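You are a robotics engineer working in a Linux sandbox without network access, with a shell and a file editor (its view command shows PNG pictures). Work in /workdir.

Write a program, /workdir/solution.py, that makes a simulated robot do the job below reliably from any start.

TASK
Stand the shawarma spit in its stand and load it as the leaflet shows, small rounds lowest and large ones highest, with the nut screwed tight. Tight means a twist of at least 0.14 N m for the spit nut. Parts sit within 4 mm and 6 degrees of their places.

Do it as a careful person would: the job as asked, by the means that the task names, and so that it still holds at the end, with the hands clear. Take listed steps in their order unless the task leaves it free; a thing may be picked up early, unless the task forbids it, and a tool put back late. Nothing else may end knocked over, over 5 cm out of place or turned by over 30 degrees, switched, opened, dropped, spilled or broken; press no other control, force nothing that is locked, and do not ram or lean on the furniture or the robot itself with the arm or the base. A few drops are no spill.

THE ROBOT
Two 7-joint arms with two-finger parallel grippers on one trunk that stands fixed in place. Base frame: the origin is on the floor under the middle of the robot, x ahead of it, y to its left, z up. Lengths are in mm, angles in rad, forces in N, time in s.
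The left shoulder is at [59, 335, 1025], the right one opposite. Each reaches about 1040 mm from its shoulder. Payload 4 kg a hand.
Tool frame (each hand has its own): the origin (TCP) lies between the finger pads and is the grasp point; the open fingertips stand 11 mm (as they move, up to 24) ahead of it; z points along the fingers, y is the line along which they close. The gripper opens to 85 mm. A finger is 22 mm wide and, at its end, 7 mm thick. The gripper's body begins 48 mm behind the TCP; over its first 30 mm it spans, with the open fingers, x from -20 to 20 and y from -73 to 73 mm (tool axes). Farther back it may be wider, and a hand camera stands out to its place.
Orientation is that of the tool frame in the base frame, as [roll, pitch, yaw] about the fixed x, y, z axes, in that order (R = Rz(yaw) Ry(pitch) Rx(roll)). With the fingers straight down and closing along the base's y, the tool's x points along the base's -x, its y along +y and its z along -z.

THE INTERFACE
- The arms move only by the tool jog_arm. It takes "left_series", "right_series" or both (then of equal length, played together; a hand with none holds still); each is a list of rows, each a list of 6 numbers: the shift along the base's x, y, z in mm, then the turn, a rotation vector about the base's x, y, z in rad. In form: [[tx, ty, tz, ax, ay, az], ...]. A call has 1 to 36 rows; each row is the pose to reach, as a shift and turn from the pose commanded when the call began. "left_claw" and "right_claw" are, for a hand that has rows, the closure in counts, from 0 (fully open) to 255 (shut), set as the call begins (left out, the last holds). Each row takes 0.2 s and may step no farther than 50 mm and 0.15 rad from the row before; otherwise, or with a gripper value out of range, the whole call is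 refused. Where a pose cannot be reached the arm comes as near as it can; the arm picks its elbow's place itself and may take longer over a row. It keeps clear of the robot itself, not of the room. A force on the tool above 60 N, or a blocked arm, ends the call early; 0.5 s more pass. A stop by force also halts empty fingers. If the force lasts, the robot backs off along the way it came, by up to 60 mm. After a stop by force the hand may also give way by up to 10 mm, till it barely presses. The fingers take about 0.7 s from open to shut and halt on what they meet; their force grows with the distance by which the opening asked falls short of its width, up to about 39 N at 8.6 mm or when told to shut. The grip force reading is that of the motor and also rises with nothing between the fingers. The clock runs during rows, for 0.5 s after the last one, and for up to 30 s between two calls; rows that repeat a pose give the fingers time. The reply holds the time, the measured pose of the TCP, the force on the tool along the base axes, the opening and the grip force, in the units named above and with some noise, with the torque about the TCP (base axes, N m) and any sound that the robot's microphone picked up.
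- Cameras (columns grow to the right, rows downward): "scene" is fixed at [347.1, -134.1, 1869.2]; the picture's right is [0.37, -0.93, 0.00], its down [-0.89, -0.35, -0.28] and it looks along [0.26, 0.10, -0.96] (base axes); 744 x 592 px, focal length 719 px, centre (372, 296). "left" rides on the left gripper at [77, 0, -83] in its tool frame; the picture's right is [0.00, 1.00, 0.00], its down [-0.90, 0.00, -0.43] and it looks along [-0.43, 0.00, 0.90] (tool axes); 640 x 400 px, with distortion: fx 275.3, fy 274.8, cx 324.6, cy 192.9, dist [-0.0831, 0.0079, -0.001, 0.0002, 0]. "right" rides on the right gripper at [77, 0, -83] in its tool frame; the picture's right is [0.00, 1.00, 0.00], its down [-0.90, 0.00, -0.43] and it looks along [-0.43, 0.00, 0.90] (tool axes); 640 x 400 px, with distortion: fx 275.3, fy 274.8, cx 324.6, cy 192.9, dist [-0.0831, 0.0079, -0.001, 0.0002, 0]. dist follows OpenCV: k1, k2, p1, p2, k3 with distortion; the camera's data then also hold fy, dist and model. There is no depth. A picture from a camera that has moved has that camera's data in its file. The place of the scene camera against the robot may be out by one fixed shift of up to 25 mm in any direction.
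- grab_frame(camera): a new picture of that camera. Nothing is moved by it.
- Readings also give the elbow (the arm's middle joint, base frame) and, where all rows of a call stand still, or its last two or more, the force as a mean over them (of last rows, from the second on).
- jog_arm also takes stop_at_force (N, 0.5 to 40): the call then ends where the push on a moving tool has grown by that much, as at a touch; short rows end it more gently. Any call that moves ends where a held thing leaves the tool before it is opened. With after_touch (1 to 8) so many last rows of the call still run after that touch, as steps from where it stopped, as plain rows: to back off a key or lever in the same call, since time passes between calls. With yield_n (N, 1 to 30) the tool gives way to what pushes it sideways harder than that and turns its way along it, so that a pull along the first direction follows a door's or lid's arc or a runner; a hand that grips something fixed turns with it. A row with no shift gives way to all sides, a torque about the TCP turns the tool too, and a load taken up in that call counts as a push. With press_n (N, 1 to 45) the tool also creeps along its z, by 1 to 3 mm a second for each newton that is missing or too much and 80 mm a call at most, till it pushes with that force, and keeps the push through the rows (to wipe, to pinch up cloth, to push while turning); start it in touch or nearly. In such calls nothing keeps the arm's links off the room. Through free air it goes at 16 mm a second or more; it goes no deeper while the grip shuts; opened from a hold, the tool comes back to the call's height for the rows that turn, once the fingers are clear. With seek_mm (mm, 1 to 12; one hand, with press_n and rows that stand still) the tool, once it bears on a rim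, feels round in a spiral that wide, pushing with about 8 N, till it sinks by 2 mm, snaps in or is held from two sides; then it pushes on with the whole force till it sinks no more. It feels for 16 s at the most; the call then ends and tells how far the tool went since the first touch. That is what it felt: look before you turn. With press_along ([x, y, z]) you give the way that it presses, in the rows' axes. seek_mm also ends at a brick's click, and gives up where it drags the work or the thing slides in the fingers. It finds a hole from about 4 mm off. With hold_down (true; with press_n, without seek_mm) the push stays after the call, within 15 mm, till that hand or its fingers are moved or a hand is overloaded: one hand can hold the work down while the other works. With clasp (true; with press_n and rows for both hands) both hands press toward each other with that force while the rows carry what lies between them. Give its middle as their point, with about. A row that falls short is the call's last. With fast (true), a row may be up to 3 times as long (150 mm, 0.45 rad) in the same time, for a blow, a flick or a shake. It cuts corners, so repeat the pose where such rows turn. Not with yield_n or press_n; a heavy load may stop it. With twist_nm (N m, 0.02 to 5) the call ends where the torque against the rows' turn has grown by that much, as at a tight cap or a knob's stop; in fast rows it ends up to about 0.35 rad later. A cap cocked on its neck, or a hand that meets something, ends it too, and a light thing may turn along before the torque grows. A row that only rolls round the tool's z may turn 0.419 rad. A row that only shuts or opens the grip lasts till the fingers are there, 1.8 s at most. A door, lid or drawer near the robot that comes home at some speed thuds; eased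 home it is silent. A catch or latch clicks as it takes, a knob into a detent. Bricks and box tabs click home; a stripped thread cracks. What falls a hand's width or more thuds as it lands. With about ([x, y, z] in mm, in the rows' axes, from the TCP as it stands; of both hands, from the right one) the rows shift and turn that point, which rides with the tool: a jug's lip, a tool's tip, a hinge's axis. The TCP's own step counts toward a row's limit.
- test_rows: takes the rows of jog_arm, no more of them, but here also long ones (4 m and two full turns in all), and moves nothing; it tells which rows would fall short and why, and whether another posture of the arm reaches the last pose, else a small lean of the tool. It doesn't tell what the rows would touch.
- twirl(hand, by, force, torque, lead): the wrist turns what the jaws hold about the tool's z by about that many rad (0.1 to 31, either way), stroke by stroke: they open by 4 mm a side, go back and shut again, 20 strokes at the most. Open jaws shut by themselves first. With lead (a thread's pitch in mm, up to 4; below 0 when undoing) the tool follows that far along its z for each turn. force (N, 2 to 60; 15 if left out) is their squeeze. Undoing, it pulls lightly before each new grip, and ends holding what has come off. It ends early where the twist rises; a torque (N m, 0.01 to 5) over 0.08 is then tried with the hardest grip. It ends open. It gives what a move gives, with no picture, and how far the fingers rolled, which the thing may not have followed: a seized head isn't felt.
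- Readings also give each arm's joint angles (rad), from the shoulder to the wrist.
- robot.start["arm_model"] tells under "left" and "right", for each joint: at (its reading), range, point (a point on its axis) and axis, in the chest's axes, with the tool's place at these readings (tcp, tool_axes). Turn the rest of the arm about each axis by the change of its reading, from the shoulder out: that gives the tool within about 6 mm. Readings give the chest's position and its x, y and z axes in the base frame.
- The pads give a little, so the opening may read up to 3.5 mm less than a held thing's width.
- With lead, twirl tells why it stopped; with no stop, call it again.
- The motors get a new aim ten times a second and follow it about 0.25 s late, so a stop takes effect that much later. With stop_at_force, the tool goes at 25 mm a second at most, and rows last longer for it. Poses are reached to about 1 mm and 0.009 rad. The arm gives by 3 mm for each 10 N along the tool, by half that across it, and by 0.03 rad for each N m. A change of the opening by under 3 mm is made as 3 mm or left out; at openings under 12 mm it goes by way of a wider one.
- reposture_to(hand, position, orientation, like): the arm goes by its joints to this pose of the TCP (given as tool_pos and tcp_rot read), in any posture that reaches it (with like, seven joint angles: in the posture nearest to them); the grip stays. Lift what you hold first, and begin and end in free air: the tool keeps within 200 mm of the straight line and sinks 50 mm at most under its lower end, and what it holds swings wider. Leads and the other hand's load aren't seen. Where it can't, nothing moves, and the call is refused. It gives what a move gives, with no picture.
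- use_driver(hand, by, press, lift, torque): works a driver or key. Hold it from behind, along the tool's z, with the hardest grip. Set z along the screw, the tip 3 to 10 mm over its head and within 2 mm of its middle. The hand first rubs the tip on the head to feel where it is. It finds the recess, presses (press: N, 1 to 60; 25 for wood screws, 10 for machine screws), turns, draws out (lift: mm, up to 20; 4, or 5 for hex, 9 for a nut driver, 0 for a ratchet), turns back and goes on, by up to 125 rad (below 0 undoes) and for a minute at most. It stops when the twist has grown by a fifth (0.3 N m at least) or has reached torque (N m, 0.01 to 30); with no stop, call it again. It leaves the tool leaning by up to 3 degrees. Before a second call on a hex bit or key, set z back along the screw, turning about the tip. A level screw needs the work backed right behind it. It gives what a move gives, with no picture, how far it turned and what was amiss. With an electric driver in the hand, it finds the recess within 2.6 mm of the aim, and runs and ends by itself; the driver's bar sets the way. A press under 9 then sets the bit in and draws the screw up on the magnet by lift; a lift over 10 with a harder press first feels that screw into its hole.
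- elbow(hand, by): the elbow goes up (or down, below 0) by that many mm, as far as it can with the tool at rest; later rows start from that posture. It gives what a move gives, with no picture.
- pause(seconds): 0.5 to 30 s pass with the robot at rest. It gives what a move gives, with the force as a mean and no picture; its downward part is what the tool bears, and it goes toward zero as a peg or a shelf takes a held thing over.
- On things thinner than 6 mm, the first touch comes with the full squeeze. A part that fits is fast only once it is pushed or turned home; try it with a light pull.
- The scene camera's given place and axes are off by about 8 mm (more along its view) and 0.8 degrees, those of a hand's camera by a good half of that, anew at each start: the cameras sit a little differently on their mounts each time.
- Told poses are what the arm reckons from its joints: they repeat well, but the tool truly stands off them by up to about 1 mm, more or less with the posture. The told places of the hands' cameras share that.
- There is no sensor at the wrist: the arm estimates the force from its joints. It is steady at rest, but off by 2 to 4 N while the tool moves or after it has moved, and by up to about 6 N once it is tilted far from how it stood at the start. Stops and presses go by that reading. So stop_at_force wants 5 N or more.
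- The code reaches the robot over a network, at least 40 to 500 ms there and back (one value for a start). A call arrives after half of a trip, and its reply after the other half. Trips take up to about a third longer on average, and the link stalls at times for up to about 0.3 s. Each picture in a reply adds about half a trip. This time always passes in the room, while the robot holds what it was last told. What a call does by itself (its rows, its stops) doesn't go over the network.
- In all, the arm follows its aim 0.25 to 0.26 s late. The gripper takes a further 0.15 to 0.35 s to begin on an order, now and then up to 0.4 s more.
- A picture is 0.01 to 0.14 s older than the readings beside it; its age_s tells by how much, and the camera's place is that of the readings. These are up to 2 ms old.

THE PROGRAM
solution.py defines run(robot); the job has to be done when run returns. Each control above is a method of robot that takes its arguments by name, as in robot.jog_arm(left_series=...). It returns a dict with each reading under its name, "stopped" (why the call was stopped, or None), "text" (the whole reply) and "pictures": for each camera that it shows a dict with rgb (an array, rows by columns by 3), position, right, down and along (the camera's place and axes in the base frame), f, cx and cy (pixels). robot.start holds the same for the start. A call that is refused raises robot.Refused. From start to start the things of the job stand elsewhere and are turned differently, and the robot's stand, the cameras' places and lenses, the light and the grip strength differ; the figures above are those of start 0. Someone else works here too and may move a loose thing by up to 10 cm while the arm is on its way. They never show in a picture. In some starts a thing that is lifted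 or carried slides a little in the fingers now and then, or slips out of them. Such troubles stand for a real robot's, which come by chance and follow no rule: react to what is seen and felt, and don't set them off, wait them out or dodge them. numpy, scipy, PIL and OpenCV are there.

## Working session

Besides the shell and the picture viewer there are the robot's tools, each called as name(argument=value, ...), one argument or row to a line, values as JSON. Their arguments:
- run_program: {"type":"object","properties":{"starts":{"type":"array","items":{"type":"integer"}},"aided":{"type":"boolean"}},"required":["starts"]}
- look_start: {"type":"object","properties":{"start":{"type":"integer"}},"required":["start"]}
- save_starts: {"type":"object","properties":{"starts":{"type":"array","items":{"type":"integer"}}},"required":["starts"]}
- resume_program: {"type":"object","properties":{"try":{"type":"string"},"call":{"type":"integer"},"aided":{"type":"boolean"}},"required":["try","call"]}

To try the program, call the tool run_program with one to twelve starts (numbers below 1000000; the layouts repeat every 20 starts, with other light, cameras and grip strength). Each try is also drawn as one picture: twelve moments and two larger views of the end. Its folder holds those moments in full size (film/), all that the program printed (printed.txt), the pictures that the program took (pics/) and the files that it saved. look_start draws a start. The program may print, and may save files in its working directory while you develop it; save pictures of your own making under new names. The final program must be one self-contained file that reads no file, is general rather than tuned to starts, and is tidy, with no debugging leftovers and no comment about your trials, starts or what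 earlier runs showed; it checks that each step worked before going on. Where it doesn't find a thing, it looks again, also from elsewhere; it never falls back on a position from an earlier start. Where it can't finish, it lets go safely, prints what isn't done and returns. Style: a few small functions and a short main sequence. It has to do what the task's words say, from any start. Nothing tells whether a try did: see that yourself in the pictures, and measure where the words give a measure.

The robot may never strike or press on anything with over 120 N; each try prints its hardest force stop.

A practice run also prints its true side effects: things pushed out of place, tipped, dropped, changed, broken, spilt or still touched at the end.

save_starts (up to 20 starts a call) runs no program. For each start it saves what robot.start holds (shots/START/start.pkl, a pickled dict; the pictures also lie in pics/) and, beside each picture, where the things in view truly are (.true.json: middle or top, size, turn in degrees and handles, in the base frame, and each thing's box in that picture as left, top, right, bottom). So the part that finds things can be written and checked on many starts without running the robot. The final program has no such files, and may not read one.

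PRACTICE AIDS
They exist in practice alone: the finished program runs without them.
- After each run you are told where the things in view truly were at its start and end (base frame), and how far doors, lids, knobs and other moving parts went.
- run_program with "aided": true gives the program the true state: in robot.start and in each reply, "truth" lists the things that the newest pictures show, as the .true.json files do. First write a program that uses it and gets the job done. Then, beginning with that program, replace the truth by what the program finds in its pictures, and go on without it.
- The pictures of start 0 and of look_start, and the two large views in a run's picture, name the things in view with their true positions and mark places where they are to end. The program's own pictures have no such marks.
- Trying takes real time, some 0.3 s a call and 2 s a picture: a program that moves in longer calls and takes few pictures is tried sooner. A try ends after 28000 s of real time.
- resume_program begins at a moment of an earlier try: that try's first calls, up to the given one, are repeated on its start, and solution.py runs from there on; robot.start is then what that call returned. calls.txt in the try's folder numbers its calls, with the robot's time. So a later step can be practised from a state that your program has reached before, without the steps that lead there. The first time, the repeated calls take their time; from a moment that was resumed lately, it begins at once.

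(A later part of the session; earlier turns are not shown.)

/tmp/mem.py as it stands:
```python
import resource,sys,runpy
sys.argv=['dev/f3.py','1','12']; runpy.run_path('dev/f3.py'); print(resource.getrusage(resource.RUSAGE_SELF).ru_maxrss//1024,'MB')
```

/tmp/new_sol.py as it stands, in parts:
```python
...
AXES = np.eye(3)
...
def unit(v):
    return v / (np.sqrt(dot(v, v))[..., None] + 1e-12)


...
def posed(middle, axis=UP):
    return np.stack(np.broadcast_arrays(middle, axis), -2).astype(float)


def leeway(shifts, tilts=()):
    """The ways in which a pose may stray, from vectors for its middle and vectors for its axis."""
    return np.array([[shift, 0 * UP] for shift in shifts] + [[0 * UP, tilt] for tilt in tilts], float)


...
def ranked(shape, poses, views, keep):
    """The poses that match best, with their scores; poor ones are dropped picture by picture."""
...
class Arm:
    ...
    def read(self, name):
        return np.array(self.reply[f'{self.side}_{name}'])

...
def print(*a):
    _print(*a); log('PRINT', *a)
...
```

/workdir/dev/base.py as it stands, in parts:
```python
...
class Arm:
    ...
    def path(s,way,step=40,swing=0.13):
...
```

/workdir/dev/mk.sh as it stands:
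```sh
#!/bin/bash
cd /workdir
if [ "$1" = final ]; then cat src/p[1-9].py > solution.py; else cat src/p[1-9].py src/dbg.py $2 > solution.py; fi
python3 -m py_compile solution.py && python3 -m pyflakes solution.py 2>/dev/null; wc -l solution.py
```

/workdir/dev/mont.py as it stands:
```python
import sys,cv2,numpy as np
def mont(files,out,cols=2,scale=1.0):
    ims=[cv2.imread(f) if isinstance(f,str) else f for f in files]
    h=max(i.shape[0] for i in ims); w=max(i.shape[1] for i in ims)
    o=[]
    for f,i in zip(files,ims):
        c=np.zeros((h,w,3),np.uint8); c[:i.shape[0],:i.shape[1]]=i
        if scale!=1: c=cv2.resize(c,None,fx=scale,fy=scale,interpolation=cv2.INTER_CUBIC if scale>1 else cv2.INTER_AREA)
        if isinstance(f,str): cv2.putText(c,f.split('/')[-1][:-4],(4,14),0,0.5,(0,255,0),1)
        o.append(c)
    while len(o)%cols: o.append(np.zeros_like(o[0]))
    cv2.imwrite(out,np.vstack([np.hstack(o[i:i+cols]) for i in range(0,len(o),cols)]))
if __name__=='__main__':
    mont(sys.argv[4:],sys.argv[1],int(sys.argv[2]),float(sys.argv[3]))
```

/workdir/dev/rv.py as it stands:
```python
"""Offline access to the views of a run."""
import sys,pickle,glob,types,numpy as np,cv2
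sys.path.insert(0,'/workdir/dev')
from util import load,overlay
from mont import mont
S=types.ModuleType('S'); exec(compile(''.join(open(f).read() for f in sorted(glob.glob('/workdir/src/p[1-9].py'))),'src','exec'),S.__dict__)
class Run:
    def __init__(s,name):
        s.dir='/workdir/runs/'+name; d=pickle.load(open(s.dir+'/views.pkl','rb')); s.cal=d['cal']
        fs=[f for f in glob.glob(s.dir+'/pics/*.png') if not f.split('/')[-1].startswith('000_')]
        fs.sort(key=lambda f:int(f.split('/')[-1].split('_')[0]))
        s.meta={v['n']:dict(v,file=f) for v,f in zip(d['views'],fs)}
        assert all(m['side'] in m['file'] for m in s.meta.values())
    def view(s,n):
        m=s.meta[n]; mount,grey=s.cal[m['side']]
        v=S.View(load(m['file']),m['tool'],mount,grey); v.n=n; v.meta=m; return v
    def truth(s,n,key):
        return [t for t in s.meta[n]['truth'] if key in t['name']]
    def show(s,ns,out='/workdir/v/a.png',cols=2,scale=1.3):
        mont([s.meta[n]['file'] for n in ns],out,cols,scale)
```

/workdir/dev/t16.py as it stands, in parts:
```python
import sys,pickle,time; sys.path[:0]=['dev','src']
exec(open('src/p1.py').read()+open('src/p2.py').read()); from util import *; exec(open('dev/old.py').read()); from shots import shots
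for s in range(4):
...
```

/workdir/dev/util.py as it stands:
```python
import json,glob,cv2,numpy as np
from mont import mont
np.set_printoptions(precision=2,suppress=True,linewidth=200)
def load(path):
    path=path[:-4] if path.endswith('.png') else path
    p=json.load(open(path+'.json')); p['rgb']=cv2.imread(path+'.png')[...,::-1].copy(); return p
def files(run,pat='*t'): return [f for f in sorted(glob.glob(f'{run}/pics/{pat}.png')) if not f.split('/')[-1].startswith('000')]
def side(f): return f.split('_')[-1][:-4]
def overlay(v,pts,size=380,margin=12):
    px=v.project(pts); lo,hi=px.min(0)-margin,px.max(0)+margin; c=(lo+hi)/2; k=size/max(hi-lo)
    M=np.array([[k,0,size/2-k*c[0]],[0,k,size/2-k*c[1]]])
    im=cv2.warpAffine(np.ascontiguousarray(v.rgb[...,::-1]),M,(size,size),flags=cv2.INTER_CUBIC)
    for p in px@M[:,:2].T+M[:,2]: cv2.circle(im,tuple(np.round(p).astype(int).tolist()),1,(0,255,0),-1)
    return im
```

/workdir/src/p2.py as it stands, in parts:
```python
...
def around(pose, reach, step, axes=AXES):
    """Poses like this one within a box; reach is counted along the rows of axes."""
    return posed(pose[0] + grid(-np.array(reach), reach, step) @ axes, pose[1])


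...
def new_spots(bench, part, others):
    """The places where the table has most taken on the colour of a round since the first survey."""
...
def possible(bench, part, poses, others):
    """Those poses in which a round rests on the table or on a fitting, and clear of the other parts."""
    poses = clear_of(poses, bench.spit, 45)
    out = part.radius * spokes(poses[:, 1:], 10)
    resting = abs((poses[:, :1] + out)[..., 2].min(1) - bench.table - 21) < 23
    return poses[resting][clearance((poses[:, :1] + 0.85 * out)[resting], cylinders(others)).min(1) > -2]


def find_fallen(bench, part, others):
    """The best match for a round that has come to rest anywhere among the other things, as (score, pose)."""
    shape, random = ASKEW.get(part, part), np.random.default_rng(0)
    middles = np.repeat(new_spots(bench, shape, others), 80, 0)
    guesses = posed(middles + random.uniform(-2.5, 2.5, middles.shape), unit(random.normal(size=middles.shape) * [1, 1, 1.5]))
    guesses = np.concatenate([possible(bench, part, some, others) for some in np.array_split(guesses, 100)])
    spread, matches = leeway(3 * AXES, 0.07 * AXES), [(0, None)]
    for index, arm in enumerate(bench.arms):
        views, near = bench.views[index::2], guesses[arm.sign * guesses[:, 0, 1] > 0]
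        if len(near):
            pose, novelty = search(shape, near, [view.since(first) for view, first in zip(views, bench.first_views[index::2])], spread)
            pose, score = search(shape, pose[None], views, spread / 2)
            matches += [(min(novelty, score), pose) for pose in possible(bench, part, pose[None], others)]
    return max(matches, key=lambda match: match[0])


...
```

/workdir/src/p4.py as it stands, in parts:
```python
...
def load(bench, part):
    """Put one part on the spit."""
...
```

```bash
cd /workdir; cp src/p2.py /tmp/p2_new.py; sed -i 's/np.array_split(guesses, 100)/np.array_split(guesses, 1)/' src/p2.py; python3 /tmp/mem.py | tail -1; cp /tmp/p2_new.py src/p2.py; python3 - <<'E'
p='src/p2.py'; s=open(p).read()
a=s.index("    middles = np.repeat(new_spots"); b=s.index("    for index, arm in enumerate(bench.arms)")
s=s[:a]+'''    spots, spread, matches = new_spots(bench, shape, others), leeway(3 * AXES, 0.07 * AXES), [(0, None)]
    draws = (posed(spots + random.uniform(-2.5, 2.5, spots.shape), unit(random.normal(0, [1, 1, 1.5], spots.shape))) for _ in range(80))
    guesses = np.concatenate([possible(bench, part, poses, others) for poses in draws])
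'''+s[b:]
open(p,'w').write(s)
E
python3 /tmp/mem.py | cut -c1-100; dev/mk.sh dev dev/n12.py
```

```text
1285 MB
1 large [555.0, 227.0, 756.0] 9 | large [-0.2  1.5  1.6] tilt 7 sc 0.75 28+0s n24  [pinch z [ 7 -1 -
12 foot  [731.0, -215.0, 802.0] 123 | foot  [-86.8 510.  -28. ] tilt 22 sc 0.52 21+0s n24  [pinch z 
439 MB
1190 solution.py
```

run_program(
  starts=[4,7,9,11,12,13],
  aided=true,
)

```text
start 4: the program ran to its end; ended at 704 s after 299 calls; force stops 0; side effects: none; picture: runs/033_start4/film.png
truly, at the start (base frame, mm): shawarma spit middle [625.0, 170.0, 877.0], turned -90.0 degrees; foot plate middle [760.0, -194.0, 787.0], turned 90.0 degrees; small chicken round middle [760.0, 286.0, 789.0], turned 90.0 degrees; small chicken round middle [760.0, -286.0, 789.0], turned 90.0 degrees; fat round middle [760.0, 194.0, 794.0], turned 90.0 degrees; medium chicken round middle [760.0, 240.0, 799.0], turned -180.0 degrees; medium chicken round middle [760.0, -148.0, 799.0], turned -180.0 degrees; medium chicken round middle [760.0, -378.0, 799.0], turned -180.0 degrees; fat round middle [760.0, -332.0, 794.0], turned 90.0 degrees; large chicken round middle [760.0, 332.0, 809.0], turned 90.0 degrees; large chicken round middle [760.0, 148.0, 809.0], turned 90.0 degrees; large chicken round middle [760.0, -240.0, 809.0], turned 90.0 degrees; onion half middle [543.0, -149.0, 750.0], turned -74.0 degrees; cored tomato middle [647.0, -270.0, 757.0], turned -98.0 degrees; top collar middle [640.0, -368.0, 746.0], turned -53.0 degrees; spit nut middle [637.0, 279.0, 747.0], turned -97.0 degrees
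truly, at the end (base frame, mm): shawarma spit middle [690.0, 0.0, 877.0], turned -90.0 degrees; foot plate middle [690.0, 0.0, 783.0], turned -48.0 degrees; small chicken round middle [855.0, 284.0, 755.0], turned -176.0 degrees; small chicken round middle [760.0, -286.0, 789.0], turned 90.0 degrees; fat round middle [760.0, 194.0, 794.0], turned 90.0 degrees; medium chicken round middle [775.0, 236.0, 799.0], turned 90.0 degrees; medium chicken round middle [760.0, -148.0, 799.0], turned -180.0 degrees; medium chicken round middle [760.0, -378.0, 799.0], turned -180.0 degrees; fat round middle [760.0, -332.0, 794.0], turned 90.0 degrees; large chicken round middle [760.0, 332.0, 809.0], turned -91.0 degrees; large chicken round middle [760.0, 148.0, 809.0], turned 90.0 degrees; large chicken round middle [761.0, -240.0, 809.0], turned -89.0 degrees; onion half middle [543.0, -149.0, 750.0], turned -74.0 degrees; cored tomato middle [647.0, -270.0, 757.0], turned -98.0 degrees; top collar middle [640.0, -368.0, 746.0], turned -53.0 degrees; spit nut middle [637.0, 279.0, 747.0], turned -97.0 degrees
DROP 1 small round 150
the way to the small round is blocked
the way to the small round is blocked
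the way to the small round is blocked
the way to the small round is blocked
giving up - not done: 14

start 7: the program ran to its end; ended at 1251 s after 503 calls; force stops 4, the hardest at 107 N; side effects: none; picture: runs/033_start7/film.png
truly, at the start (base frame, mm): shawarma spit middle [625.0, 170.0, 877.0], turned -90.0 degrees; foot plate middle [760.0, -194.0, 787.0], turned 90.0 degrees; small chicken round middle [760.0, 286.0, 789.0], turned 90.0 degrees; small chicken round middle [760.0, -286.0, 789.0], turned 90.0 degrees; fat round middle [760.0, 194.0, 794.0], turned 90.0 degrees; medium chicken round middle [760.0, 240.0, 799.0], turned 180.0 degrees; medium chicken round middle [760.0, -148.0, 799.0], turned 180.0 degrees; medium chicken round middle [760.0, -378.0, 799.0], turned 180.0 degrees; fat round middle [760.0, -332.0, 794.0], turned 90.0 degrees; large chicken round middle [760.0, 332.0, 809.0], turned 90.0 degrees; large chicken round middle [760.0, 148.0, 809.0], turned 90.0 degrees; large chicken round middle [760.0, -240.0, 809.0], turned 90.0 degrees; onion half middle [583.0, -81.0, 750.0], turned -126.0 degrees; cored tomato middle [583.0, -256.0, 757.0], turned -104.0 degrees; top collar middle [513.0, -321.0, 746.0], turned -88.0 degrees; spit nut middle [536.0, 180.0, 747.0], turned -73.0 degrees
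truly, at the end (base frame, mm): shawarma spit middle [690.0, 0.0, 877.0], turned -90.0 degrees; foot plate middle [689.0, 0.0, 783.0], turned -49.0 degrees; small chicken round middle [690.0, 0.0, 807.0], turned -113.0 degrees; small chicken round middle [690.0, 0.0, 793.0], turned -41.0 degrees; fat round middle [760.0, 195.0, 794.0], turned -90.0 degrees; medium chicken round middle [871.0, 69.0, 747.0], turned -146.0 degrees; medium chicken round middle [760.0, -148.0, 799.0], turned 180.0 degrees; medium chicken round middle [760.0, -382.0, 799.0], turned 90.0 degrees; fat round middle [690.0, 0.0, 821.0], turned -73.0 degrees; large chicken round middle [774.0, 332.0, 809.0], turned 0.0 degrees; large chicken round middle [745.0, 147.0, 809.0], turned 180.0 degrees; large chicken round middle [761.0, -240.0, 809.0], turned -178.0 degrees; onion half middle [583.0, -81.0, 750.0], turned -126.0 degrees; cored tomato middle [583.0, -256.0, 757.0], turned -104.0 degrees; top collar middle [513.0, -321.0, 746.0], turned -88.0 degrees; spit nut middle [536.0, 180.0, 747.0], turned -73.0 degrees
DROP 2 small round 100
the way to the small round is blocked
DROP 3 fat round 126
DROP 4 medium round 152
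the left hand did not get where it was to go
the left hand did not get where it was to go
the left hand did not get where it was to go
the way to the medium round is blocked
giving up - not done: 11

start 9: the program ran to its end; ended at 2073 s after 950 calls; force stops 0; side effects: spit large was dropped, not set down; spit small was dropped, not set down; spit small was dropped, not set down; spit medium was dropped, not set down; picture: runs/033_start9/film.png
truly, at the start (base frame, mm): shawarma spit middle [625.0, 170.0, 877.0], turned -90.0 degrees; foot plate middle [760.0, -194.0, 787.0], turned 90.0 degrees; small chicken round middle [760.0, 286.0, 789.0], turned 90.0 degrees; small chicken round middle [760.0, -286.0, 789.0], turned 90.0 degrees; fat round middle [760.0, 194.0, 794.0], turned 90.0 degrees; medium chicken round middle [760.0, 240.0, 799.0], turned 180.0 degrees; medium chicken round middle [760.0, -148.0, 799.0], turned 180.0 degrees; medium chicken round middle [760.0, -378.0, 799.0], turned 180.0 degrees; fat round middle [760.0, -332.0, 794.0], turned 90.0 degrees; large chicken round middle [760.0, 332.0, 809.0], turned 90.0 degrees; large chicken round middle [760.0, 148.0, 809.0], turned 90.0 degrees; large chicken round middle [760.0, -240.0, 809.0], turned 90.0 degrees; onion half middle [584.0, -99.0, 750.0], turned -64.0 degrees; cored tomato middle [639.0, -241.0, 757.0], turned -109.0 degrees; top collar middle [630.0, -352.0, 746.0], turned -121.0 degrees; spit nut middle [556.0, 190.0, 747.0], turned -105.0 degrees
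truly, at the end (base frame, mm): shawarma spit middle [690.0, 0.0, 877.0], turned -90.0 degrees; foot plate middle [690.0, 0.0, 783.0], turned -49.0 degrees; small chicken round middle [689.0, -2.0, 807.0], turned -89.0 degrees; small chicken round middle [689.0, -1.0, 793.0], turned -83.0 degrees; medium chicken round middle [689.0, -1.0, 849.0], turned -21.0 degrees; medium chicken round middle [688.0, -1.0, 863.0], turned -37.0 degrees; medium chicken round middle [689.0, 0.0, 835.0], turned -38.0 degrees; fat round middle [689.0, 0.0, 821.0], turned -43.0 degrees; large chicken round middle [1021.0, 377.0, 804.0], turned 3.0 degrees; large chicken round middle [688.0, -1.0, 905.0], turned 37.0 degrees; large chicken round middle [688.0, 0.0, 891.0], turned 101.0 degrees; onion half middle [584.0, -99.0, 750.0], turned -64.0 degrees; cored tomato middle [628.0, -231.0, 757.0], turned -95.0 degrees; top collar middle [604.0, -375.0, 746.0], turned -114.0 degrees; spit nut middle [553.0, 190.0, 747.0], turned -111.0 degrees
DROP 1 small round 170
DROP 2 small round 155
DROP 4 medium round 150
DROP 5 medium round 183
DROP 7 fat round 93
DROP 8 large round 90
DROP 9 large round 189
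DROP 10 large round 144
the way of the large round is blocked
the large round is not to be seen
the large round is not to be seen
the large round is not to be seen
giving up - not done: 5

start 11: the program ran to its end; ended at 919 s after 365 calls; force stops 0; side effects: none; picture: runs/033_start11/film.png
truly, at the start (base frame, mm): shawarma spit middle [625.0, 170.0, 877.0], turned -90.0 degrees; foot plate middle [760.0, -194.0, 787.0], turned 90.0 degrees; small chicken round middle [760.0, 286.0, 789.0], turned 90.0 degrees; small chicken round middle [760.0, -286.0, 789.0], turned 90.0 degrees; fat round middle [760.0, 194.0, 794.0], turned 90.0 degrees; medium chicken round middle [760.0, 240.0, 799.0], turned 180.0 degrees; medium chicken round middle [760.0, -148.0, 799.0], turned 180.0 degrees; medium chicken round middle [760.0, -378.0, 799.0], turned 180.0 degrees; fat round middle [760.0, -332.0, 794.0], turned 90.0 degrees; large chicken round middle [760.0, 332.0, 809.0], turned 90.0 degrees; large chicken round middle [760.0, 148.0, 809.0], turned 90.0 degrees; large chicken round middle [760.0, -240.0, 809.0], turned 90.0 degrees; onion half middle [508.0, -50.0, 750.0], turned -83.0 degrees; cored tomato middle [540.0, -136.0, 757.0], turned -94.0 degrees; top collar middle [559.0, -275.0, 746.0], turned -109.0 degrees; spit nut middle [535.0, 287.0, 747.0], turned -91.0 degrees
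truly, at the end (base frame, mm): shawarma spit middle [690.0, 0.0, 877.0], turned -90.0 degrees; foot plate middle [689.0, -1.0, 783.0], turned -44.0 degrees; small chicken round middle [689.0, 0.0, 793.0], turned -139.0 degrees; small chicken round middle [773.0, -282.0, 787.0], turned -116.0 degrees; fat round middle [760.0, 194.0, 794.0], turned 90.0 degrees; medium chicken round middle [762.0, 240.0, 799.0], turned -179.0 degrees; medium chicken round middle [760.0, -148.0, 799.0], turned 180.0 degrees; medium chicken round middle [760.0, -378.0, 799.0], turned 180.0 degrees; fat round middle [760.0, -332.0, 794.0], turned -91.0 degrees; large chicken round middle [763.0, 337.0, 809.0], turned -90.0 degrees; large chicken round middle [760.0, 148.0, 809.0], turned 90.0 degrees; large chicken round middle [760.0, -235.0, 809.0], turned -90.0 degrees; onion half middle [508.0, -50.0, 750.0], turned -83.0 degrees; cored tomato middle [537.0, -170.0, 757.0], turned -97.0 degrees; top collar middle [559.0, -275.0, 746.0], turned -109.0 degrees; spit nut middle [535.0, 287.0, 747.0], turned -91.0 degrees
DROP 1 small round 93
DROP 2 small round 154
the small round is not to be seen
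the small round is not to be seen
the small round is not to be seen
the small round is not to be seen
giving up - not done: 13

start 12: the program ran to its end; ended at 666 s after 276 calls; force stops 0; side effects: none; picture: runs/033_start12/film.png
truly, at the start (base frame, mm): shawarma spit middle [625.0, 170.0, 877.0], turned -90.0 degrees; foot plate middle [760.0, -194.0, 787.0], turned 90.0 degrees; small chicken round middle [760.0, 286.0, 789.0], turned 90.0 degrees; small chicken round middle [760.0, -286.0, 789.0], turned 90.0 degrees; fat round middle [760.0, 194.0, 794.0], turned 90.0 degrees; medium chicken round middle [760.0, 240.0, 799.0], turned 180.0 degrees; medium chicken round middle [760.0, -148.0, 799.0], turned 180.0 degrees; medium chicken round middle [760.0, -378.0, 799.0], turned 180.0 degrees; fat round middle [760.0, -332.0, 794.0], turned 90.0 degrees; large chicken round middle [760.0, 332.0, 809.0], turned 90.0 degrees; large chicken round middle [760.0, 148.0, 809.0], turned 90.0 degrees; large chicken round middle [760.0, -240.0, 809.0], turned 90.0 degrees; onion half middle [625.0, -141.0, 750.0], turned -63.0 degrees; cored tomato middle [513.0, -129.0, 757.0], turned -101.0 degrees; top collar middle [538.0, -360.0, 746.0], turned -128.0 degrees; spit nut middle [488.0, 250.0, 747.0], turned -94.0 degrees
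truly, at the end (base frame, mm): shawarma spit middle [652.0, 13.0, 894.0], turned -92.0 degrees; foot plate middle [762.0, -194.0, 788.0], turned 179.0 degrees; small chicken round middle [778.0, 286.0, 790.0], turned 0.0 degrees; small chicken round middle [760.0, -286.0, 789.0], turned 91.0 degrees; fat round middle [760.0, 194.0, 794.0], turned 90.0 degrees; medium chicken round middle [760.0, 240.0, 799.0], turned 180.0 degrees; medium chicken round middle [760.0, -144.0, 799.0], turned -90.0 degrees; medium chicken round middle [760.0, -378.0, 799.0], turned 180.0 degrees; fat round middle [760.0, -332.0, 794.0], turned 90.0 degrees; large chicken round middle [679.0, 320.0, 763.0], turned -121.0 degrees; large chicken round middle [760.0, 148.0, 809.0], turned 90.0 degrees; large chicken round middle [663.0, -224.0, 756.0], turned -94.0 degrees; onion half middle [621.0, -131.0, 750.0], turned -68.0 degrees; cored tomato middle [513.0, -129.0, 757.0], turned -101.0 degrees; top collar middle [538.0, -360.0, 746.0], turned -128.0 degrees; spit nut middle [488.0, 250.0, 747.0], turned -94.0 degrees
the spit in the stand is not to be seen
the spit slipped out of the fingers
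the spit slipped out of the fingers
the way of the spit is blocked
the spit slipped out of the fingers
giving up - not done: 15

start 13: the program ran to its end; ended at 1918 s after 831 calls; force stops 0; side effects: none; picture: runs/033_start13/film.png
truly, at the start (base frame, mm): shawarma spit middle [625.0, 170.0, 877.0], turned -90.0 degrees; foot plate middle [760.0, -194.0, 787.0], turned 90.0 degrees; small chicken round middle [760.0, 286.0, 789.0], turned 90.0 degrees; small chicken round middle [760.0, -286.0, 789.0], turned 90.0 degrees; fat round middle [760.0, 194.0, 794.0], turned 90.0 degrees; medium chicken round middle [760.0, 240.0, 799.0], turned 180.0 degrees; medium chicken round middle [760.0, -148.0, 799.0], turned 180.0 degrees; medium chicken round middle [760.0, -378.0, 799.0], turned 180.0 degrees; fat round middle [760.0, -332.0, 794.0], turned 90.0 degrees; large chicken round middle [760.0, 332.0, 809.0], turned 90.0 degrees; large chicken round middle [760.0, 148.0, 809.0], turned 90.0 degrees; large chicken round middle [760.0, -240.0, 809.0], turned 90.0 degrees; onion half middle [568.0, -37.0, 750.0], turned -103.0 degrees; cored tomato middle [547.0, -147.0, 757.0], turned -112.0 degrees; top collar middle [638.0, -240.0, 746.0], turned -98.0 degrees; spit nut middle [506.0, 241.0, 747.0], turned -55.0 degrees
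truly, at the end (base frame, mm): shawarma spit middle [690.0, 0.0, 877.0], turned -90.0 degrees; small chicken round middle [689.0, 1.0, 793.0], turned -95.0 degrees; fat round middle [760.0, 191.0, 794.0], turned 90.0 degrees; medium chicken round middle [690.0, 0.0, 835.0], turned 62.0 degrees; medium chicken round middle [768.0, -83.0, 762.0], turned -84.0 degrees; medium chicken round middle [689.0, 1.0, 849.0], turned 140.0 degrees; fat round middle [689.0, 0.0, 821.0], turned -30.0 degrees; large chicken round middle [760.0, 332.0, 809.0], turned 89.0 degrees; large chicken round middle [760.0, 148.0, 809.0], turned -89.0 degrees; large chicken round middle [763.0, -245.0, 809.0], turned 90.0 degrees; onion half middle [568.0, -37.0, 750.0], turned -103.0 degrees; cored tomato middle [543.0, -190.0, 757.0], turned -113.0 degrees; top collar middle [638.0, -240.0, 746.0], turned -98.0 degrees; spit nut middle [506.0, 241.0, 747.0], turned -55.0 degrees
DROP 2 small round 118
DROP 3 fat round 109
the way of the fat round is blocked
the way of the fat round is blocked
the way of the fat round is blocked
DROP 4 medium round 93
DROP 5 medium round 116
DROP 6 medium round 95
the medium round slipped out of the fingers
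the way to the medium round is blocked
the way to the medium round is blocked
the medium round slipped out of the fingers
giving up - not done: 9
```

```bash
cd /workdir; awk '/find_spit/{c++} c>=2' runs/033_start12/log.txt | awk '/PRINT/{print; exit} {print}' | sed -E 's/ q \[.*\]//' | cut -c1-200; awk '/PRINT/{c++} c==1' runs/033_start12/log.txt | grep -v -E 'survey|found|find_parts'| sed -E 's/ q \[.*\]//' | cut -c1-200 | head -30
```

```text
     see find_spit:409      Rod [624.5 171.  777.3] [ 0. -0.  1.] score 0.59 [5, 22] 1.2s true [625.0, 170.0, 877.0] tilt 0 err [-0.3  0.6  0.3]
  37  100.5 jog stand_spit:791         r [609.4 -99.4 900.6] F [-1. -1. -3.] w 85.3 0.0 
  38  103.6 jog take_spit:762          l [572.3 195.7 889.6] F [-2.  1.  1.] w 85.3 0.1 
     see take_spit:764      Rod [622.2 171.6 777.3] [ 0. -0.  1.] score 0.71 [39, 40] 0.1s true [625.0, 170.0, 877.0] tilt 0 err [-2.7  1.5  0.3]
  41  107.1 jog take_spit:766          l [616.1 173.7 855.6] F [-0.  0.  3.] w 85.3 0.1 
  42  108.9 jog take_spit:767          l [615.9 173.6 855.3] F [-0.  1.  3.] w 10.1 31.7 
  43  110.7 jog stand_spit:793         l [615.8 173.7 910.5] F [-0.  0. -2.] w 10.1 32.0 
     see find_held_spit:539 flange of the spit [622.  171.7 834.2] [ 0. -0.  1.] score 0.49 [44] 0.0s true [625.0, 170.0, 932.0] tilt 0 err [-3.   1.7  2.2]
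  45  111.8 jog stand_spit:798         l [616.2 173.9 903. ] F [-3.  1.  0.] w 10.1 31.9 
  46  119.8 jog stand_spit:798         l [682.3   2.2 903.6] F [-2.  2. -1.] w 10.1 31.6 
     see find_held_spit:539 flange of the spit [681.4   3.6 778.5] [ 0. -0.  1.] score 0.32 [47] 0.2s true [691.0, -2.0, 925.0] tilt 0 err [ -9.5   5.4 -46.5]
  48  121.1 jog insert_spit:774        l [690.7   0.1 938.9] F [-2.  2.  0.] w 10.1 31.7 
  49  121.9 jog insert_spit:774        l [689.2  -2.3 938.5] F [-2.  2. -1.] w 10.1 31.1 
  50  122.7 jog insert_spit:774        l [690.4   0.5 937.3] F [-2.  1.  0.] w 10.1 32.2 
  51  125.7 jog insert_spit:775        l [690.    0.6 892.8] F [-2.  1.  1.] w 10.1 31.9 
  52  127.7 jog insert_spit:782        l [690.3   0.  883.2] F [-3.  1.  2.] w 10.1 31.7 STOP stopped in row 6 (left hand): the force on the tool changed by as much as was asked; the commanded p
  53  129.1 jog stand_spit:800         l [690.3   0.  883.3] F [-2.  1.  2.] w 39.7 0.1 
  54  130.7 jog stand_spit:800         l [645.6  21.5 917.3] F [-2.  1.  2.] w 39.9 0.1 
     see stand_spit:801     Rod [688.5   2.  777.3] [0.   0.01 1.  ] score -0.07 [55, 56] 0.1s true [643.0, 16.0, 890.0] tilt 23 err [ 46.  -12.9 -12.7]
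PRINT the spit in the stand is not to be seen
PRINT the spit in the stand is not to be seen
  57  134.1 jog home:663               l [ 579.8  269.5 1079.5] F [-1.  1.  1.] w 39.9 0.1 
  58  136.8 jog home:663               r [ 579.5 -270.  1079.5] F [-2. -1. -2.] w 85.3 0.0 
  59  141.5 rep reposture:656          l [ 560.2  270.1 1110. ] F [-1.  1.  2.] w 39.9 0.1 
  75  168.7 rep reposture:656          l [ 580.1  269.6 1080.3] F [-1.  1.  2.] w 84.8 0.0 
  76  173.2 rep reposture:656          r [ 560.6 -270.  1110. ] F [-0. -1. -1.] w 85.3 0.0 
  92  199.3 rep reposture:656          r [ 579.8 -269.9 1080.1] F [-1. -0. -0.] w 85.3 0.0 
     see find_fallen:496    foot plate [651.4 100.1 801. ] [ 0.16 -0.88  0.44] score 0.15 [61, 63] 1.9s true [760.0, -194.0, 787.0] tilt 90 err [-108.6  294.1   14. ]
     see find_fallen:497    foot plate [656.4  94.3 787.4] [ 0.15 -0.88  0.44] score 0.41 [61, 63] 0.4s true [760.0, -194.0, 787.0] tilt 90 err [-103.6  288.3    0.4]
     see find_fallen:496    foot plate [678.9 -51.2 804.7] [ 0.98 -0.13 -0.12] score 0.22 [78, 80] 9.5s true [760.0, -194.0, 787.0] tilt 90 err [-81.1 142.8  17.7]
     see find_fallen:497    foot plate [677.1 -49.  805.2] [ 0.97 -0.18 -0.17] score 0.16 [78, 80] 0.3s true [760.0, -194.0, 787.0] tilt 90 err [-82.9 145.   18.2]
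FALLEN fat round [ 759.6 -331.1  793.8] [0. 1. 0.] true ([760.0, -332.0, 794.0], 90) rack
     see find_spit:409      Rod [ 700.2 -235.   777.3] [ 0.04 -0.06  1.  ] score 0.38 [61, 78] 1.2s true [652.0, 13.0, 894.0] tilt 18 err [  51.8 -253.8  -17. ]
  93  231.0 jog stand_spit:791         l [608.5 100.5 899.9] F [-2.  1.  0.] w 84.8 0.1 
  94  234.7 jog take_spit:762          r [ 648.9 -258.5  891.7] F [-0. -1. -2.] w 85.3 0.2 
     see take_spit:764      Rod [ 699.4 -242.7  777.3] [ 0.03 -0.09  1.  ] score 0.34 [95, 96] 0.1s true [652.0, 13.0, 894.0] tilt 18 err [  50.9 -264.5  -17.2]
  97  239.0 jog take_spit:766          r [ 695.  -253.3  853.2] F [-1.  0. -2.] w 85.3 0.1 
  98  240.8 jog take_spit:767          r [ 695.4 -252.9  853.3] F [-1. -1. -3.] w 0.0 25.8 
  99  242.6 jog stand_spit:793         r [ 695.4 -253.   908.3] F [-1. -0. -2.] w 0.0 25.7 
```

View /workdir/runs/033_start12/film.png

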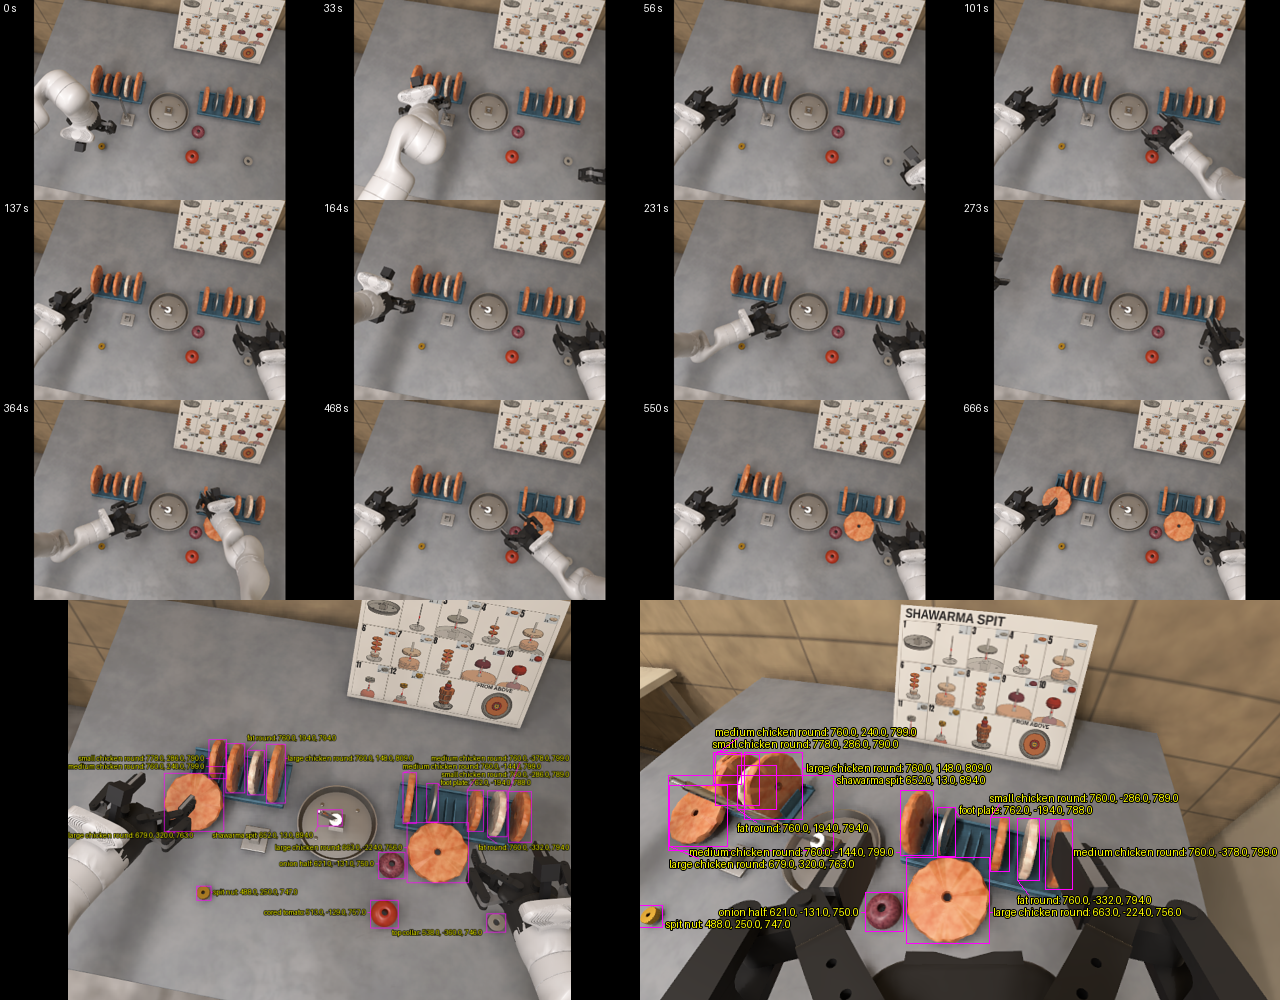

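```bash
cd /workdir; cat > /tmp/a.py <<'E'
import sys; sys.path.insert(0,'dev')
from rv import *
R=Run('033_start12'); R.show([44,47],scale=1.2)
v=R.view(47)
for z in range(815,835,2):
    g=S.around(S.posed([689,0,z]),(5,5,0),1); p,s=S.ranked(S.FLANGE,g,[v],1); print(p[0,0],s.round(2))
E
python3 /tmp/a.py; grep -h 'find_held_spit' runs/0[2-3]*/log.txt | sed -E 's/.*score ([-0-9.]+).*err (.*)/\1 \2/' | sort -n | awk 'NR<=8'; grep -h 'find_held_spit' runs/0[2-3]*/log.txt | wc -l; grep -h -E 'see (find_spit|take_spit|stand_spit)' runs/0[2-3]*/log.txt | sed -E 's/ *see ([a-z_]+).*score ([-0-9.]+).*err (.*)/\2 \1 \3/' | sort -n | awk 'NR<=16'
```

```text
[684.  -2. 815.] [-0.01]
[694.   5. 817.] [0.08]
[694.   5. 819.] [0.2]
[693.   5. 821.] [0.29]
[693.   5. 823.] [0.33]
[692.   4. 825.] [0.32]
[690.   2. 827.] [0.31]
[689.   0. 829.] [0.3]
[687.  -2. 831.] [0.29]
[685.  -4. 833.] [0.29]
0.22 [  78.7 -229.    16.1]
0.30 [-0.6  0.8 -0.8]
0.31 [ 0.  -0.3 -0.9]
0.31 [ 0.4  0.6 -2.6]
0.31 [ 1.1  0.6 -3.1]
0.31 [-0.2  0.1  3.5]
0.31 [0.2 0.2 3.4]
0.32 [ -9.5   5.4 -46.5]
109
-0.07 stand_spit [ 46.  -12.9 -12.7]
0.31 take_spit [ 75.3 290.3 -16.8]
0.32 take_spit [  87.8 -232.3  -16.7]
0.34 take_spit [  50.9 -264.5  -17.2]
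0.36 find_spit [ 69.8 271.3 -16.9]
0.37 find_spit [ 59.  231.4 -16.8]
0.38 find_spit [  51.8 -253.8  -17. ]
0.39 find_spit [  56.6 -248.3  -16.8]
0.41 take_spit [ 57.9 244.5 -16.8]
0.56 find_spit [ 0.1  1.  -1.3]
0.56 find_spit [ 0.1  1.  -1.3]
0.56 find_spit [-0.1  0.7  0.3]
0.56 find_spit [-0.1  0.7  0.3]
0.56 find_spit [-0.1  2.5 -2.4]
0.56 find_spit [-0.1  2.5 -2.4]
0.56 find_spit [-0.7 -0.6 -0.1]
```

View /workdir/v/a.png

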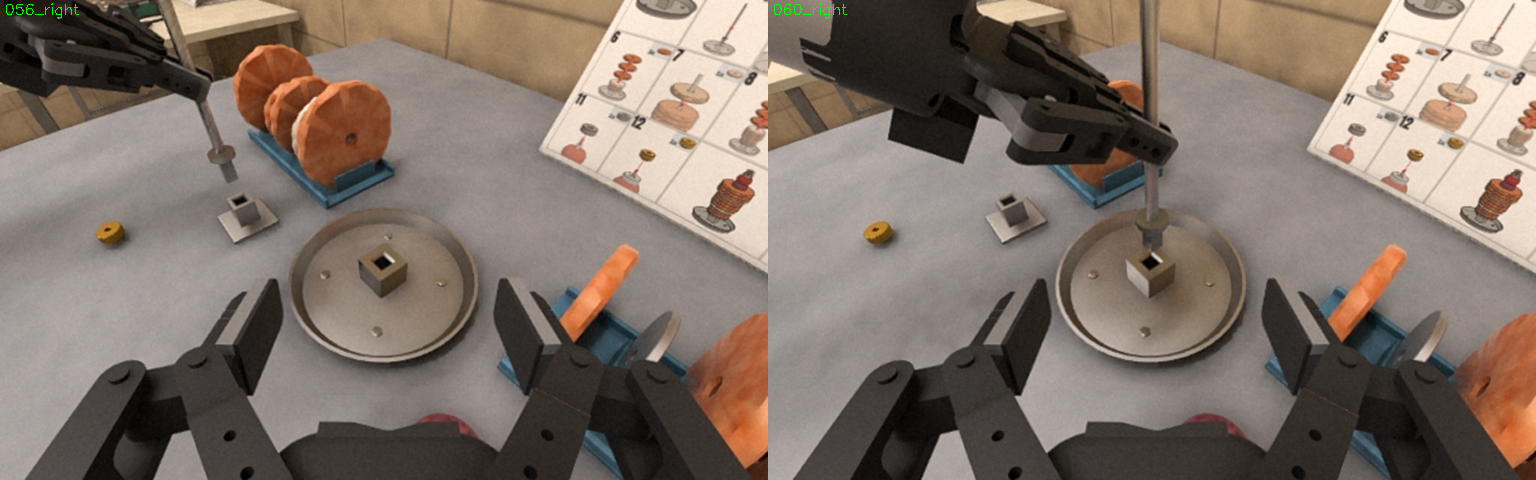

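```bash
cd /workdir; for s in 4 7 9 11 13; do echo == $s; grep -E 'PRINT|FALLEN|GRIP' runs/033_start$s/log.txt | awk '/FALLEN.*rack/{next} {print}' | cut -c1-120 | sed -E 's/ +/ /g' | tail -n 14 | head -9; done;  f(){ awk -v n=$2 '/GRIP/{g++} g==n' runs/033_start$1/log.txt | awk '/PRINT/{print; exit} {print}' | sed -E 's/ q \[[^]]*\]//; s/ +/ /g' | cut -c1-150; }; grep -c GRIP runs/033_start{4,7,9,11,13}/log.txt; f 4 1; grep -B3 -E 'STOP.*(60|force on the tool exceeded|blocked)' runs/033_start7/log.txt | sed -E 's/ +/ /g' | cut -c1-210 | head -12
```

```text
== 4
FALLEN small round [781.7 266.4 802.2] [-0.01 0.85 0.53] true ([782.0, 267.0, 802.0], 121) 
GRIP face [ 0.98 0.1 -0.15] [ 0.18 -0.52 0.83] room -6 of 23
PRINT the way to the small round is blocked
FALLEN small round [778.5 266.5 802.1] [-0.01 0.84 0.54] true ([779.0, 267.0, 801.0], 122) 
GRIP face [ 0.98 0.11 -0.15] [ 0.18 -0.53 0.83] room -5 of 23
PRINT the way to the small round is blocked
FALLEN small round [779.4 266.2 801.4] [-0.01 0.84 0.54] true ([780.0, 267.0, 801.0], 122) 
GRIP face [ 0.98 0.11 -0.15] [ 0.19 -0.53 0.83] room -3 of 23
PRINT the way to the small round is blocked
== 7
FALLEN medium round [870.5 70.7 748. ] [-0.02 0.04 1. ] true ([871.0, 69.0, 747.0], 180) 
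GRIP pinch [ 0.65 0.29 -0.7 ] [0.57 0.42 0.71] room 0 of 9
PRINT the left hand did not get where it was to go
FALLEN medium round [870.6 70.5 747.7] [ 0.03 -0.02 -1. ] true ([871.0, 69.0, 747.0], 180) 
GRIP pinch [ 0.66 0.3 -0.69] [0.57 0.41 0.71] room -1 of 10
PRINT the left hand did not get where it was to go
FALLEN medium round [870.3 70.5 748.3] [-0.03 0.03 1. ] true ([871.0, 69.0, 747.0], 180) 
GRIP pinch [ 0.66 0.29 -0.7 ] [0.57 0.42 0.71] room -1 of 9
PRINT the left hand did not get where it was to go
== 9
FALLEN large round [974.5 374.7 803. ] [-0.06 1. -0.01] true ([977.0, 374.0, 804.0], 90) 
GRIP face [ 0.6 0.03 -0.8 ] [0.8 0.05 0.6 ] room 87 of 8
PRINT the way of the large round is blocked
FALLEN large round [959.6 371.3 836.6] [ 0.16 -0.98 -0.08] true ([1021.0, 377.0, 804.0], 90) 
GRIP face [ 0.71 0.17 -0.68] [0.69 0.06 0.73] room 108 of 9
PRINT the large round is not to be seen
FALLEN large round [955.7 372.6 837.3] [-0.15 0.99 0.06] true ([1021.0, 377.0, 804.0], 90) 
GRIP face [ 0.9 0.16 -0.4 ] [0.4 0. 0.92] room 72 of 9
PRINT the large round is not to be seen
== 11
FALLEN small round [ 771.2 -280.7 789. ] [-0.04 -0.47 0.88] true ([771.0, -282.0, 788.0], 32) 
GRIP face [ 0.96 -0.26 -0.09] [0.27 0.84 0.46] room -1 of 24
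PRINT the small round is not to be seen
FALLEN small round [ 771.5 -280.9 788.6] [ 0.04 0.48 -0.88] true ([772.0, -282.0, 788.0], 31) 
GRIP face [ 0.96 -0.25 -0.09] [0.27 0.84 0.47] room -1 of 24
PRINT the small round is not to be seen
FALLEN small round [ 771.8 -281. 788.4] [-0.04 -0.47 0.88] true ([772.0, -282.0, 787.0], 31) 
GRIP face [ 0.96 -0.26 -0.09] [0.27 0.85 0.46] room -1 of 24
PRINT the small round is not to be seen
== 13
FALLEN medium round [725.4 -81.5 766.7] [-0.02 -0.12 0.99] true ([726.0, -81.0, 767.0], 6) 
GRIP pinch [ 0.33 0.72 -0.61] [0.38 0.49 0.78] room -5 of 9
PRINT the medium round slipped out of the fingers
FALLEN medium round [761.9 -83.3 763.7] [-0.1 0.17 -0.98] true ([763.0, -83.0, 762.0], 11) 
GRIP pinch [ 0.44 0.61 -0.66] [0.64 0.3 0.7 ] room -3 of 9
PRINT the way to the medium round is blocked
FALLEN medium round [761.6 -83.8 764.2] [ 0.1 -0.17 0.98] true ([763.0, -83.0, 762.0], 11) 
GRIP pinch [ 0.52 0.51 -0.68] [0.71 0.19 0.68] room -6 of 9
PRINT the way to the medium round is blocked
runs/033_start4/log.txt:4
runs/033_start7/log.txt:6
runs/033_start9/log.txt:10
runs/033_start11/log.txt:4
runs/033_start13/log.txt:11
GRIP face [ 0.98 0.1 -0.15] [ 0.18 -0.52 0.83] room -6 of 23
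 132 313.8 jog retrieve:909 l [ 686.8 256.7 1050.1] F [ 1. -2. 0.] w 85.2 0.0 
 133 315.8 jog take:871 l [685.8 257.6 817. ] F [1. 0. 1.] w 20.8 0.1 
 see find_again:519 small round [777.3 266.8 802.7] [-0. 0.85 0.52] score 0.50 [134, 135] 0.5s true [779.0, 267.0, 801.0] tilt 122 err [-1.7 -0.2 1.7]
 136 317.6 jog take:879 l [682.2 256. 817.7] F [ 2. -1. -0.] w 21.2 0.2 
 137 318.5 jog take:879 l [681.6 257.7 817.2] F [ 4. -3. -1.] w 21.2 0.0 
 138 320.1 jog take:880 l [696.7 259.7 815. ] F [ 2. -2. 1.] w 21.2 0.0 STOP stopped in row 4 (left hand): the force on the tool changed by as much as
PRINT the way to the small round is blocked
 423 1056.2 jog retrieve:909 l [ 846.9 99. 1049.9] F [-1. 1. 1.] w 85.3 0.0 q [ 0.7 1.1 1.1 0.6 -0.4 1.1 -0.9] 
 424 1058.3 jog take:871 l [850. 102.2 815. ] F [ -6. -12. 9.] w 58.0 0.2 q [ 0.8 1.3 1. 0.9 -0.4 0.6 -1. ] 
PRINT the left hand did not get where it was to go
 425 1060.8 jog home:663 l [810.8 134.5 823.9] F [ 46. -93. 1.] w 9.6 0.0 q [ 0.7 1.5 1.1 0.3 -0.4 1.3 -1.3] STOP stopped in row 5 (left hand): the arm was blocked (hand on something outside); the commanded pos
```

```bash
cd /workdir; ls runs/033_start7/film; grep -n -E 'STOP.*(blocked|60)' runs/033_start7/log.txt | sed -E 's/ +/ /g' | cut -c1-140; sed -n '/^ 425 /,/^ 430 /p' runs/033_start7/log.txt | sed -E 's/ +/ /g' | cut -c1-260; python3 - <<'E'
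import json,glob
for f in sorted(glob.glob('/workdir/shots/*/*scene*.true.json')+glob.glob('/workdir/shots/*/pics/*scene*.true.json'))[:1]:
    d=json.load(open(f)); d=d if isinstance(d,list) else d.get('things',d)
    print([t['name'] for t in d])
E
```

```text
00_0s.png
01_53s.png
02_84s.png
03_154s.png
04_196s.png
05_275s.png
06_343s.png
07_520s.png
08_664s.png
09_949s.png
10_1113s.png
11_1251s.png
477: 425 1060.8 jog home:663 l [810.8 134.5 823.9] F [ 46. -93. 1.] w 9.6 0.0 q [ 0.7 1.5 1.1 0.3 -0.4 1.3 -1.3] STOP stopped in row 5 (left
 425 1060.8 jog home:663 l [810.8 134.5 823.9] F [ 46. -93. 1.] w 9.6 0.0 q [ 0.7 1.5 1.1 0.3 -0.4 1.3 -1.3] STOP stopped in row 5 (left hand): the arm was blocked (hand on something outside); the commanded pose is
 426 1063.4 rep reposture:656 l [805.5 137.2 832.5] F [ 8. -46. -12.] w 10.4 0.0 q [ 0.7 1.4 1.1 0.3 -0.3 1.4 -1.4] STOP stopped (left hand): the force on the tool passed its limit at 107 N (the readings are from after th
 427 1065.0 rep reposture:656 l [804.4 138. 833.8] F [ 24. -54. 2.] w 9.9 0.0 q [ 0.6 1.5 1.1 0.2 -0.3 1.4 -1.5] STOP stopped (left hand): the force on the tool passed its limit at 72 N (the readings are from after the
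 428 1066.6 rep reposture:656 l [800.3 140.2 838.3] F [ 19. -39. 1.] w 12.7 0.0 q [ 0.6 1.5 1.1 0.2 -0.3 1.5 -1.5] STOP stopped (left hand): the force on the tool passed its limit at 66 N (the readings are from after the
 429 1068.2 rep reposture:656 l [797.6 141.2 842. ] F [ 19. -36. -0.] w 13.5 0.0 q [ 0.6 1.5 1. 0.1 -0.3 1.5 -1.6] STOP stopped (left hand): the force on the tool passed its limit at 68 N (the readings are from after the
 430 1074.1 rep reposture:656 l [ 560.1 269.8 1110. ] F [1. 0. 1.] w 12.0 0.1 q [ 0.2 0.1 0.1 1.7 -0.1 0.8 0.1] 
['shawarma spit', 'foot plate', 'small chicken round', 'small chicken round', 'fat round', 'medium chicken round', 'medium chicken round', 'medium chicken round', 'fat round', 'large chicken round', 'large chicken round', 'large chicken round', 'onion half', 'cored tomato', 'top collar', 'spit nut']
```

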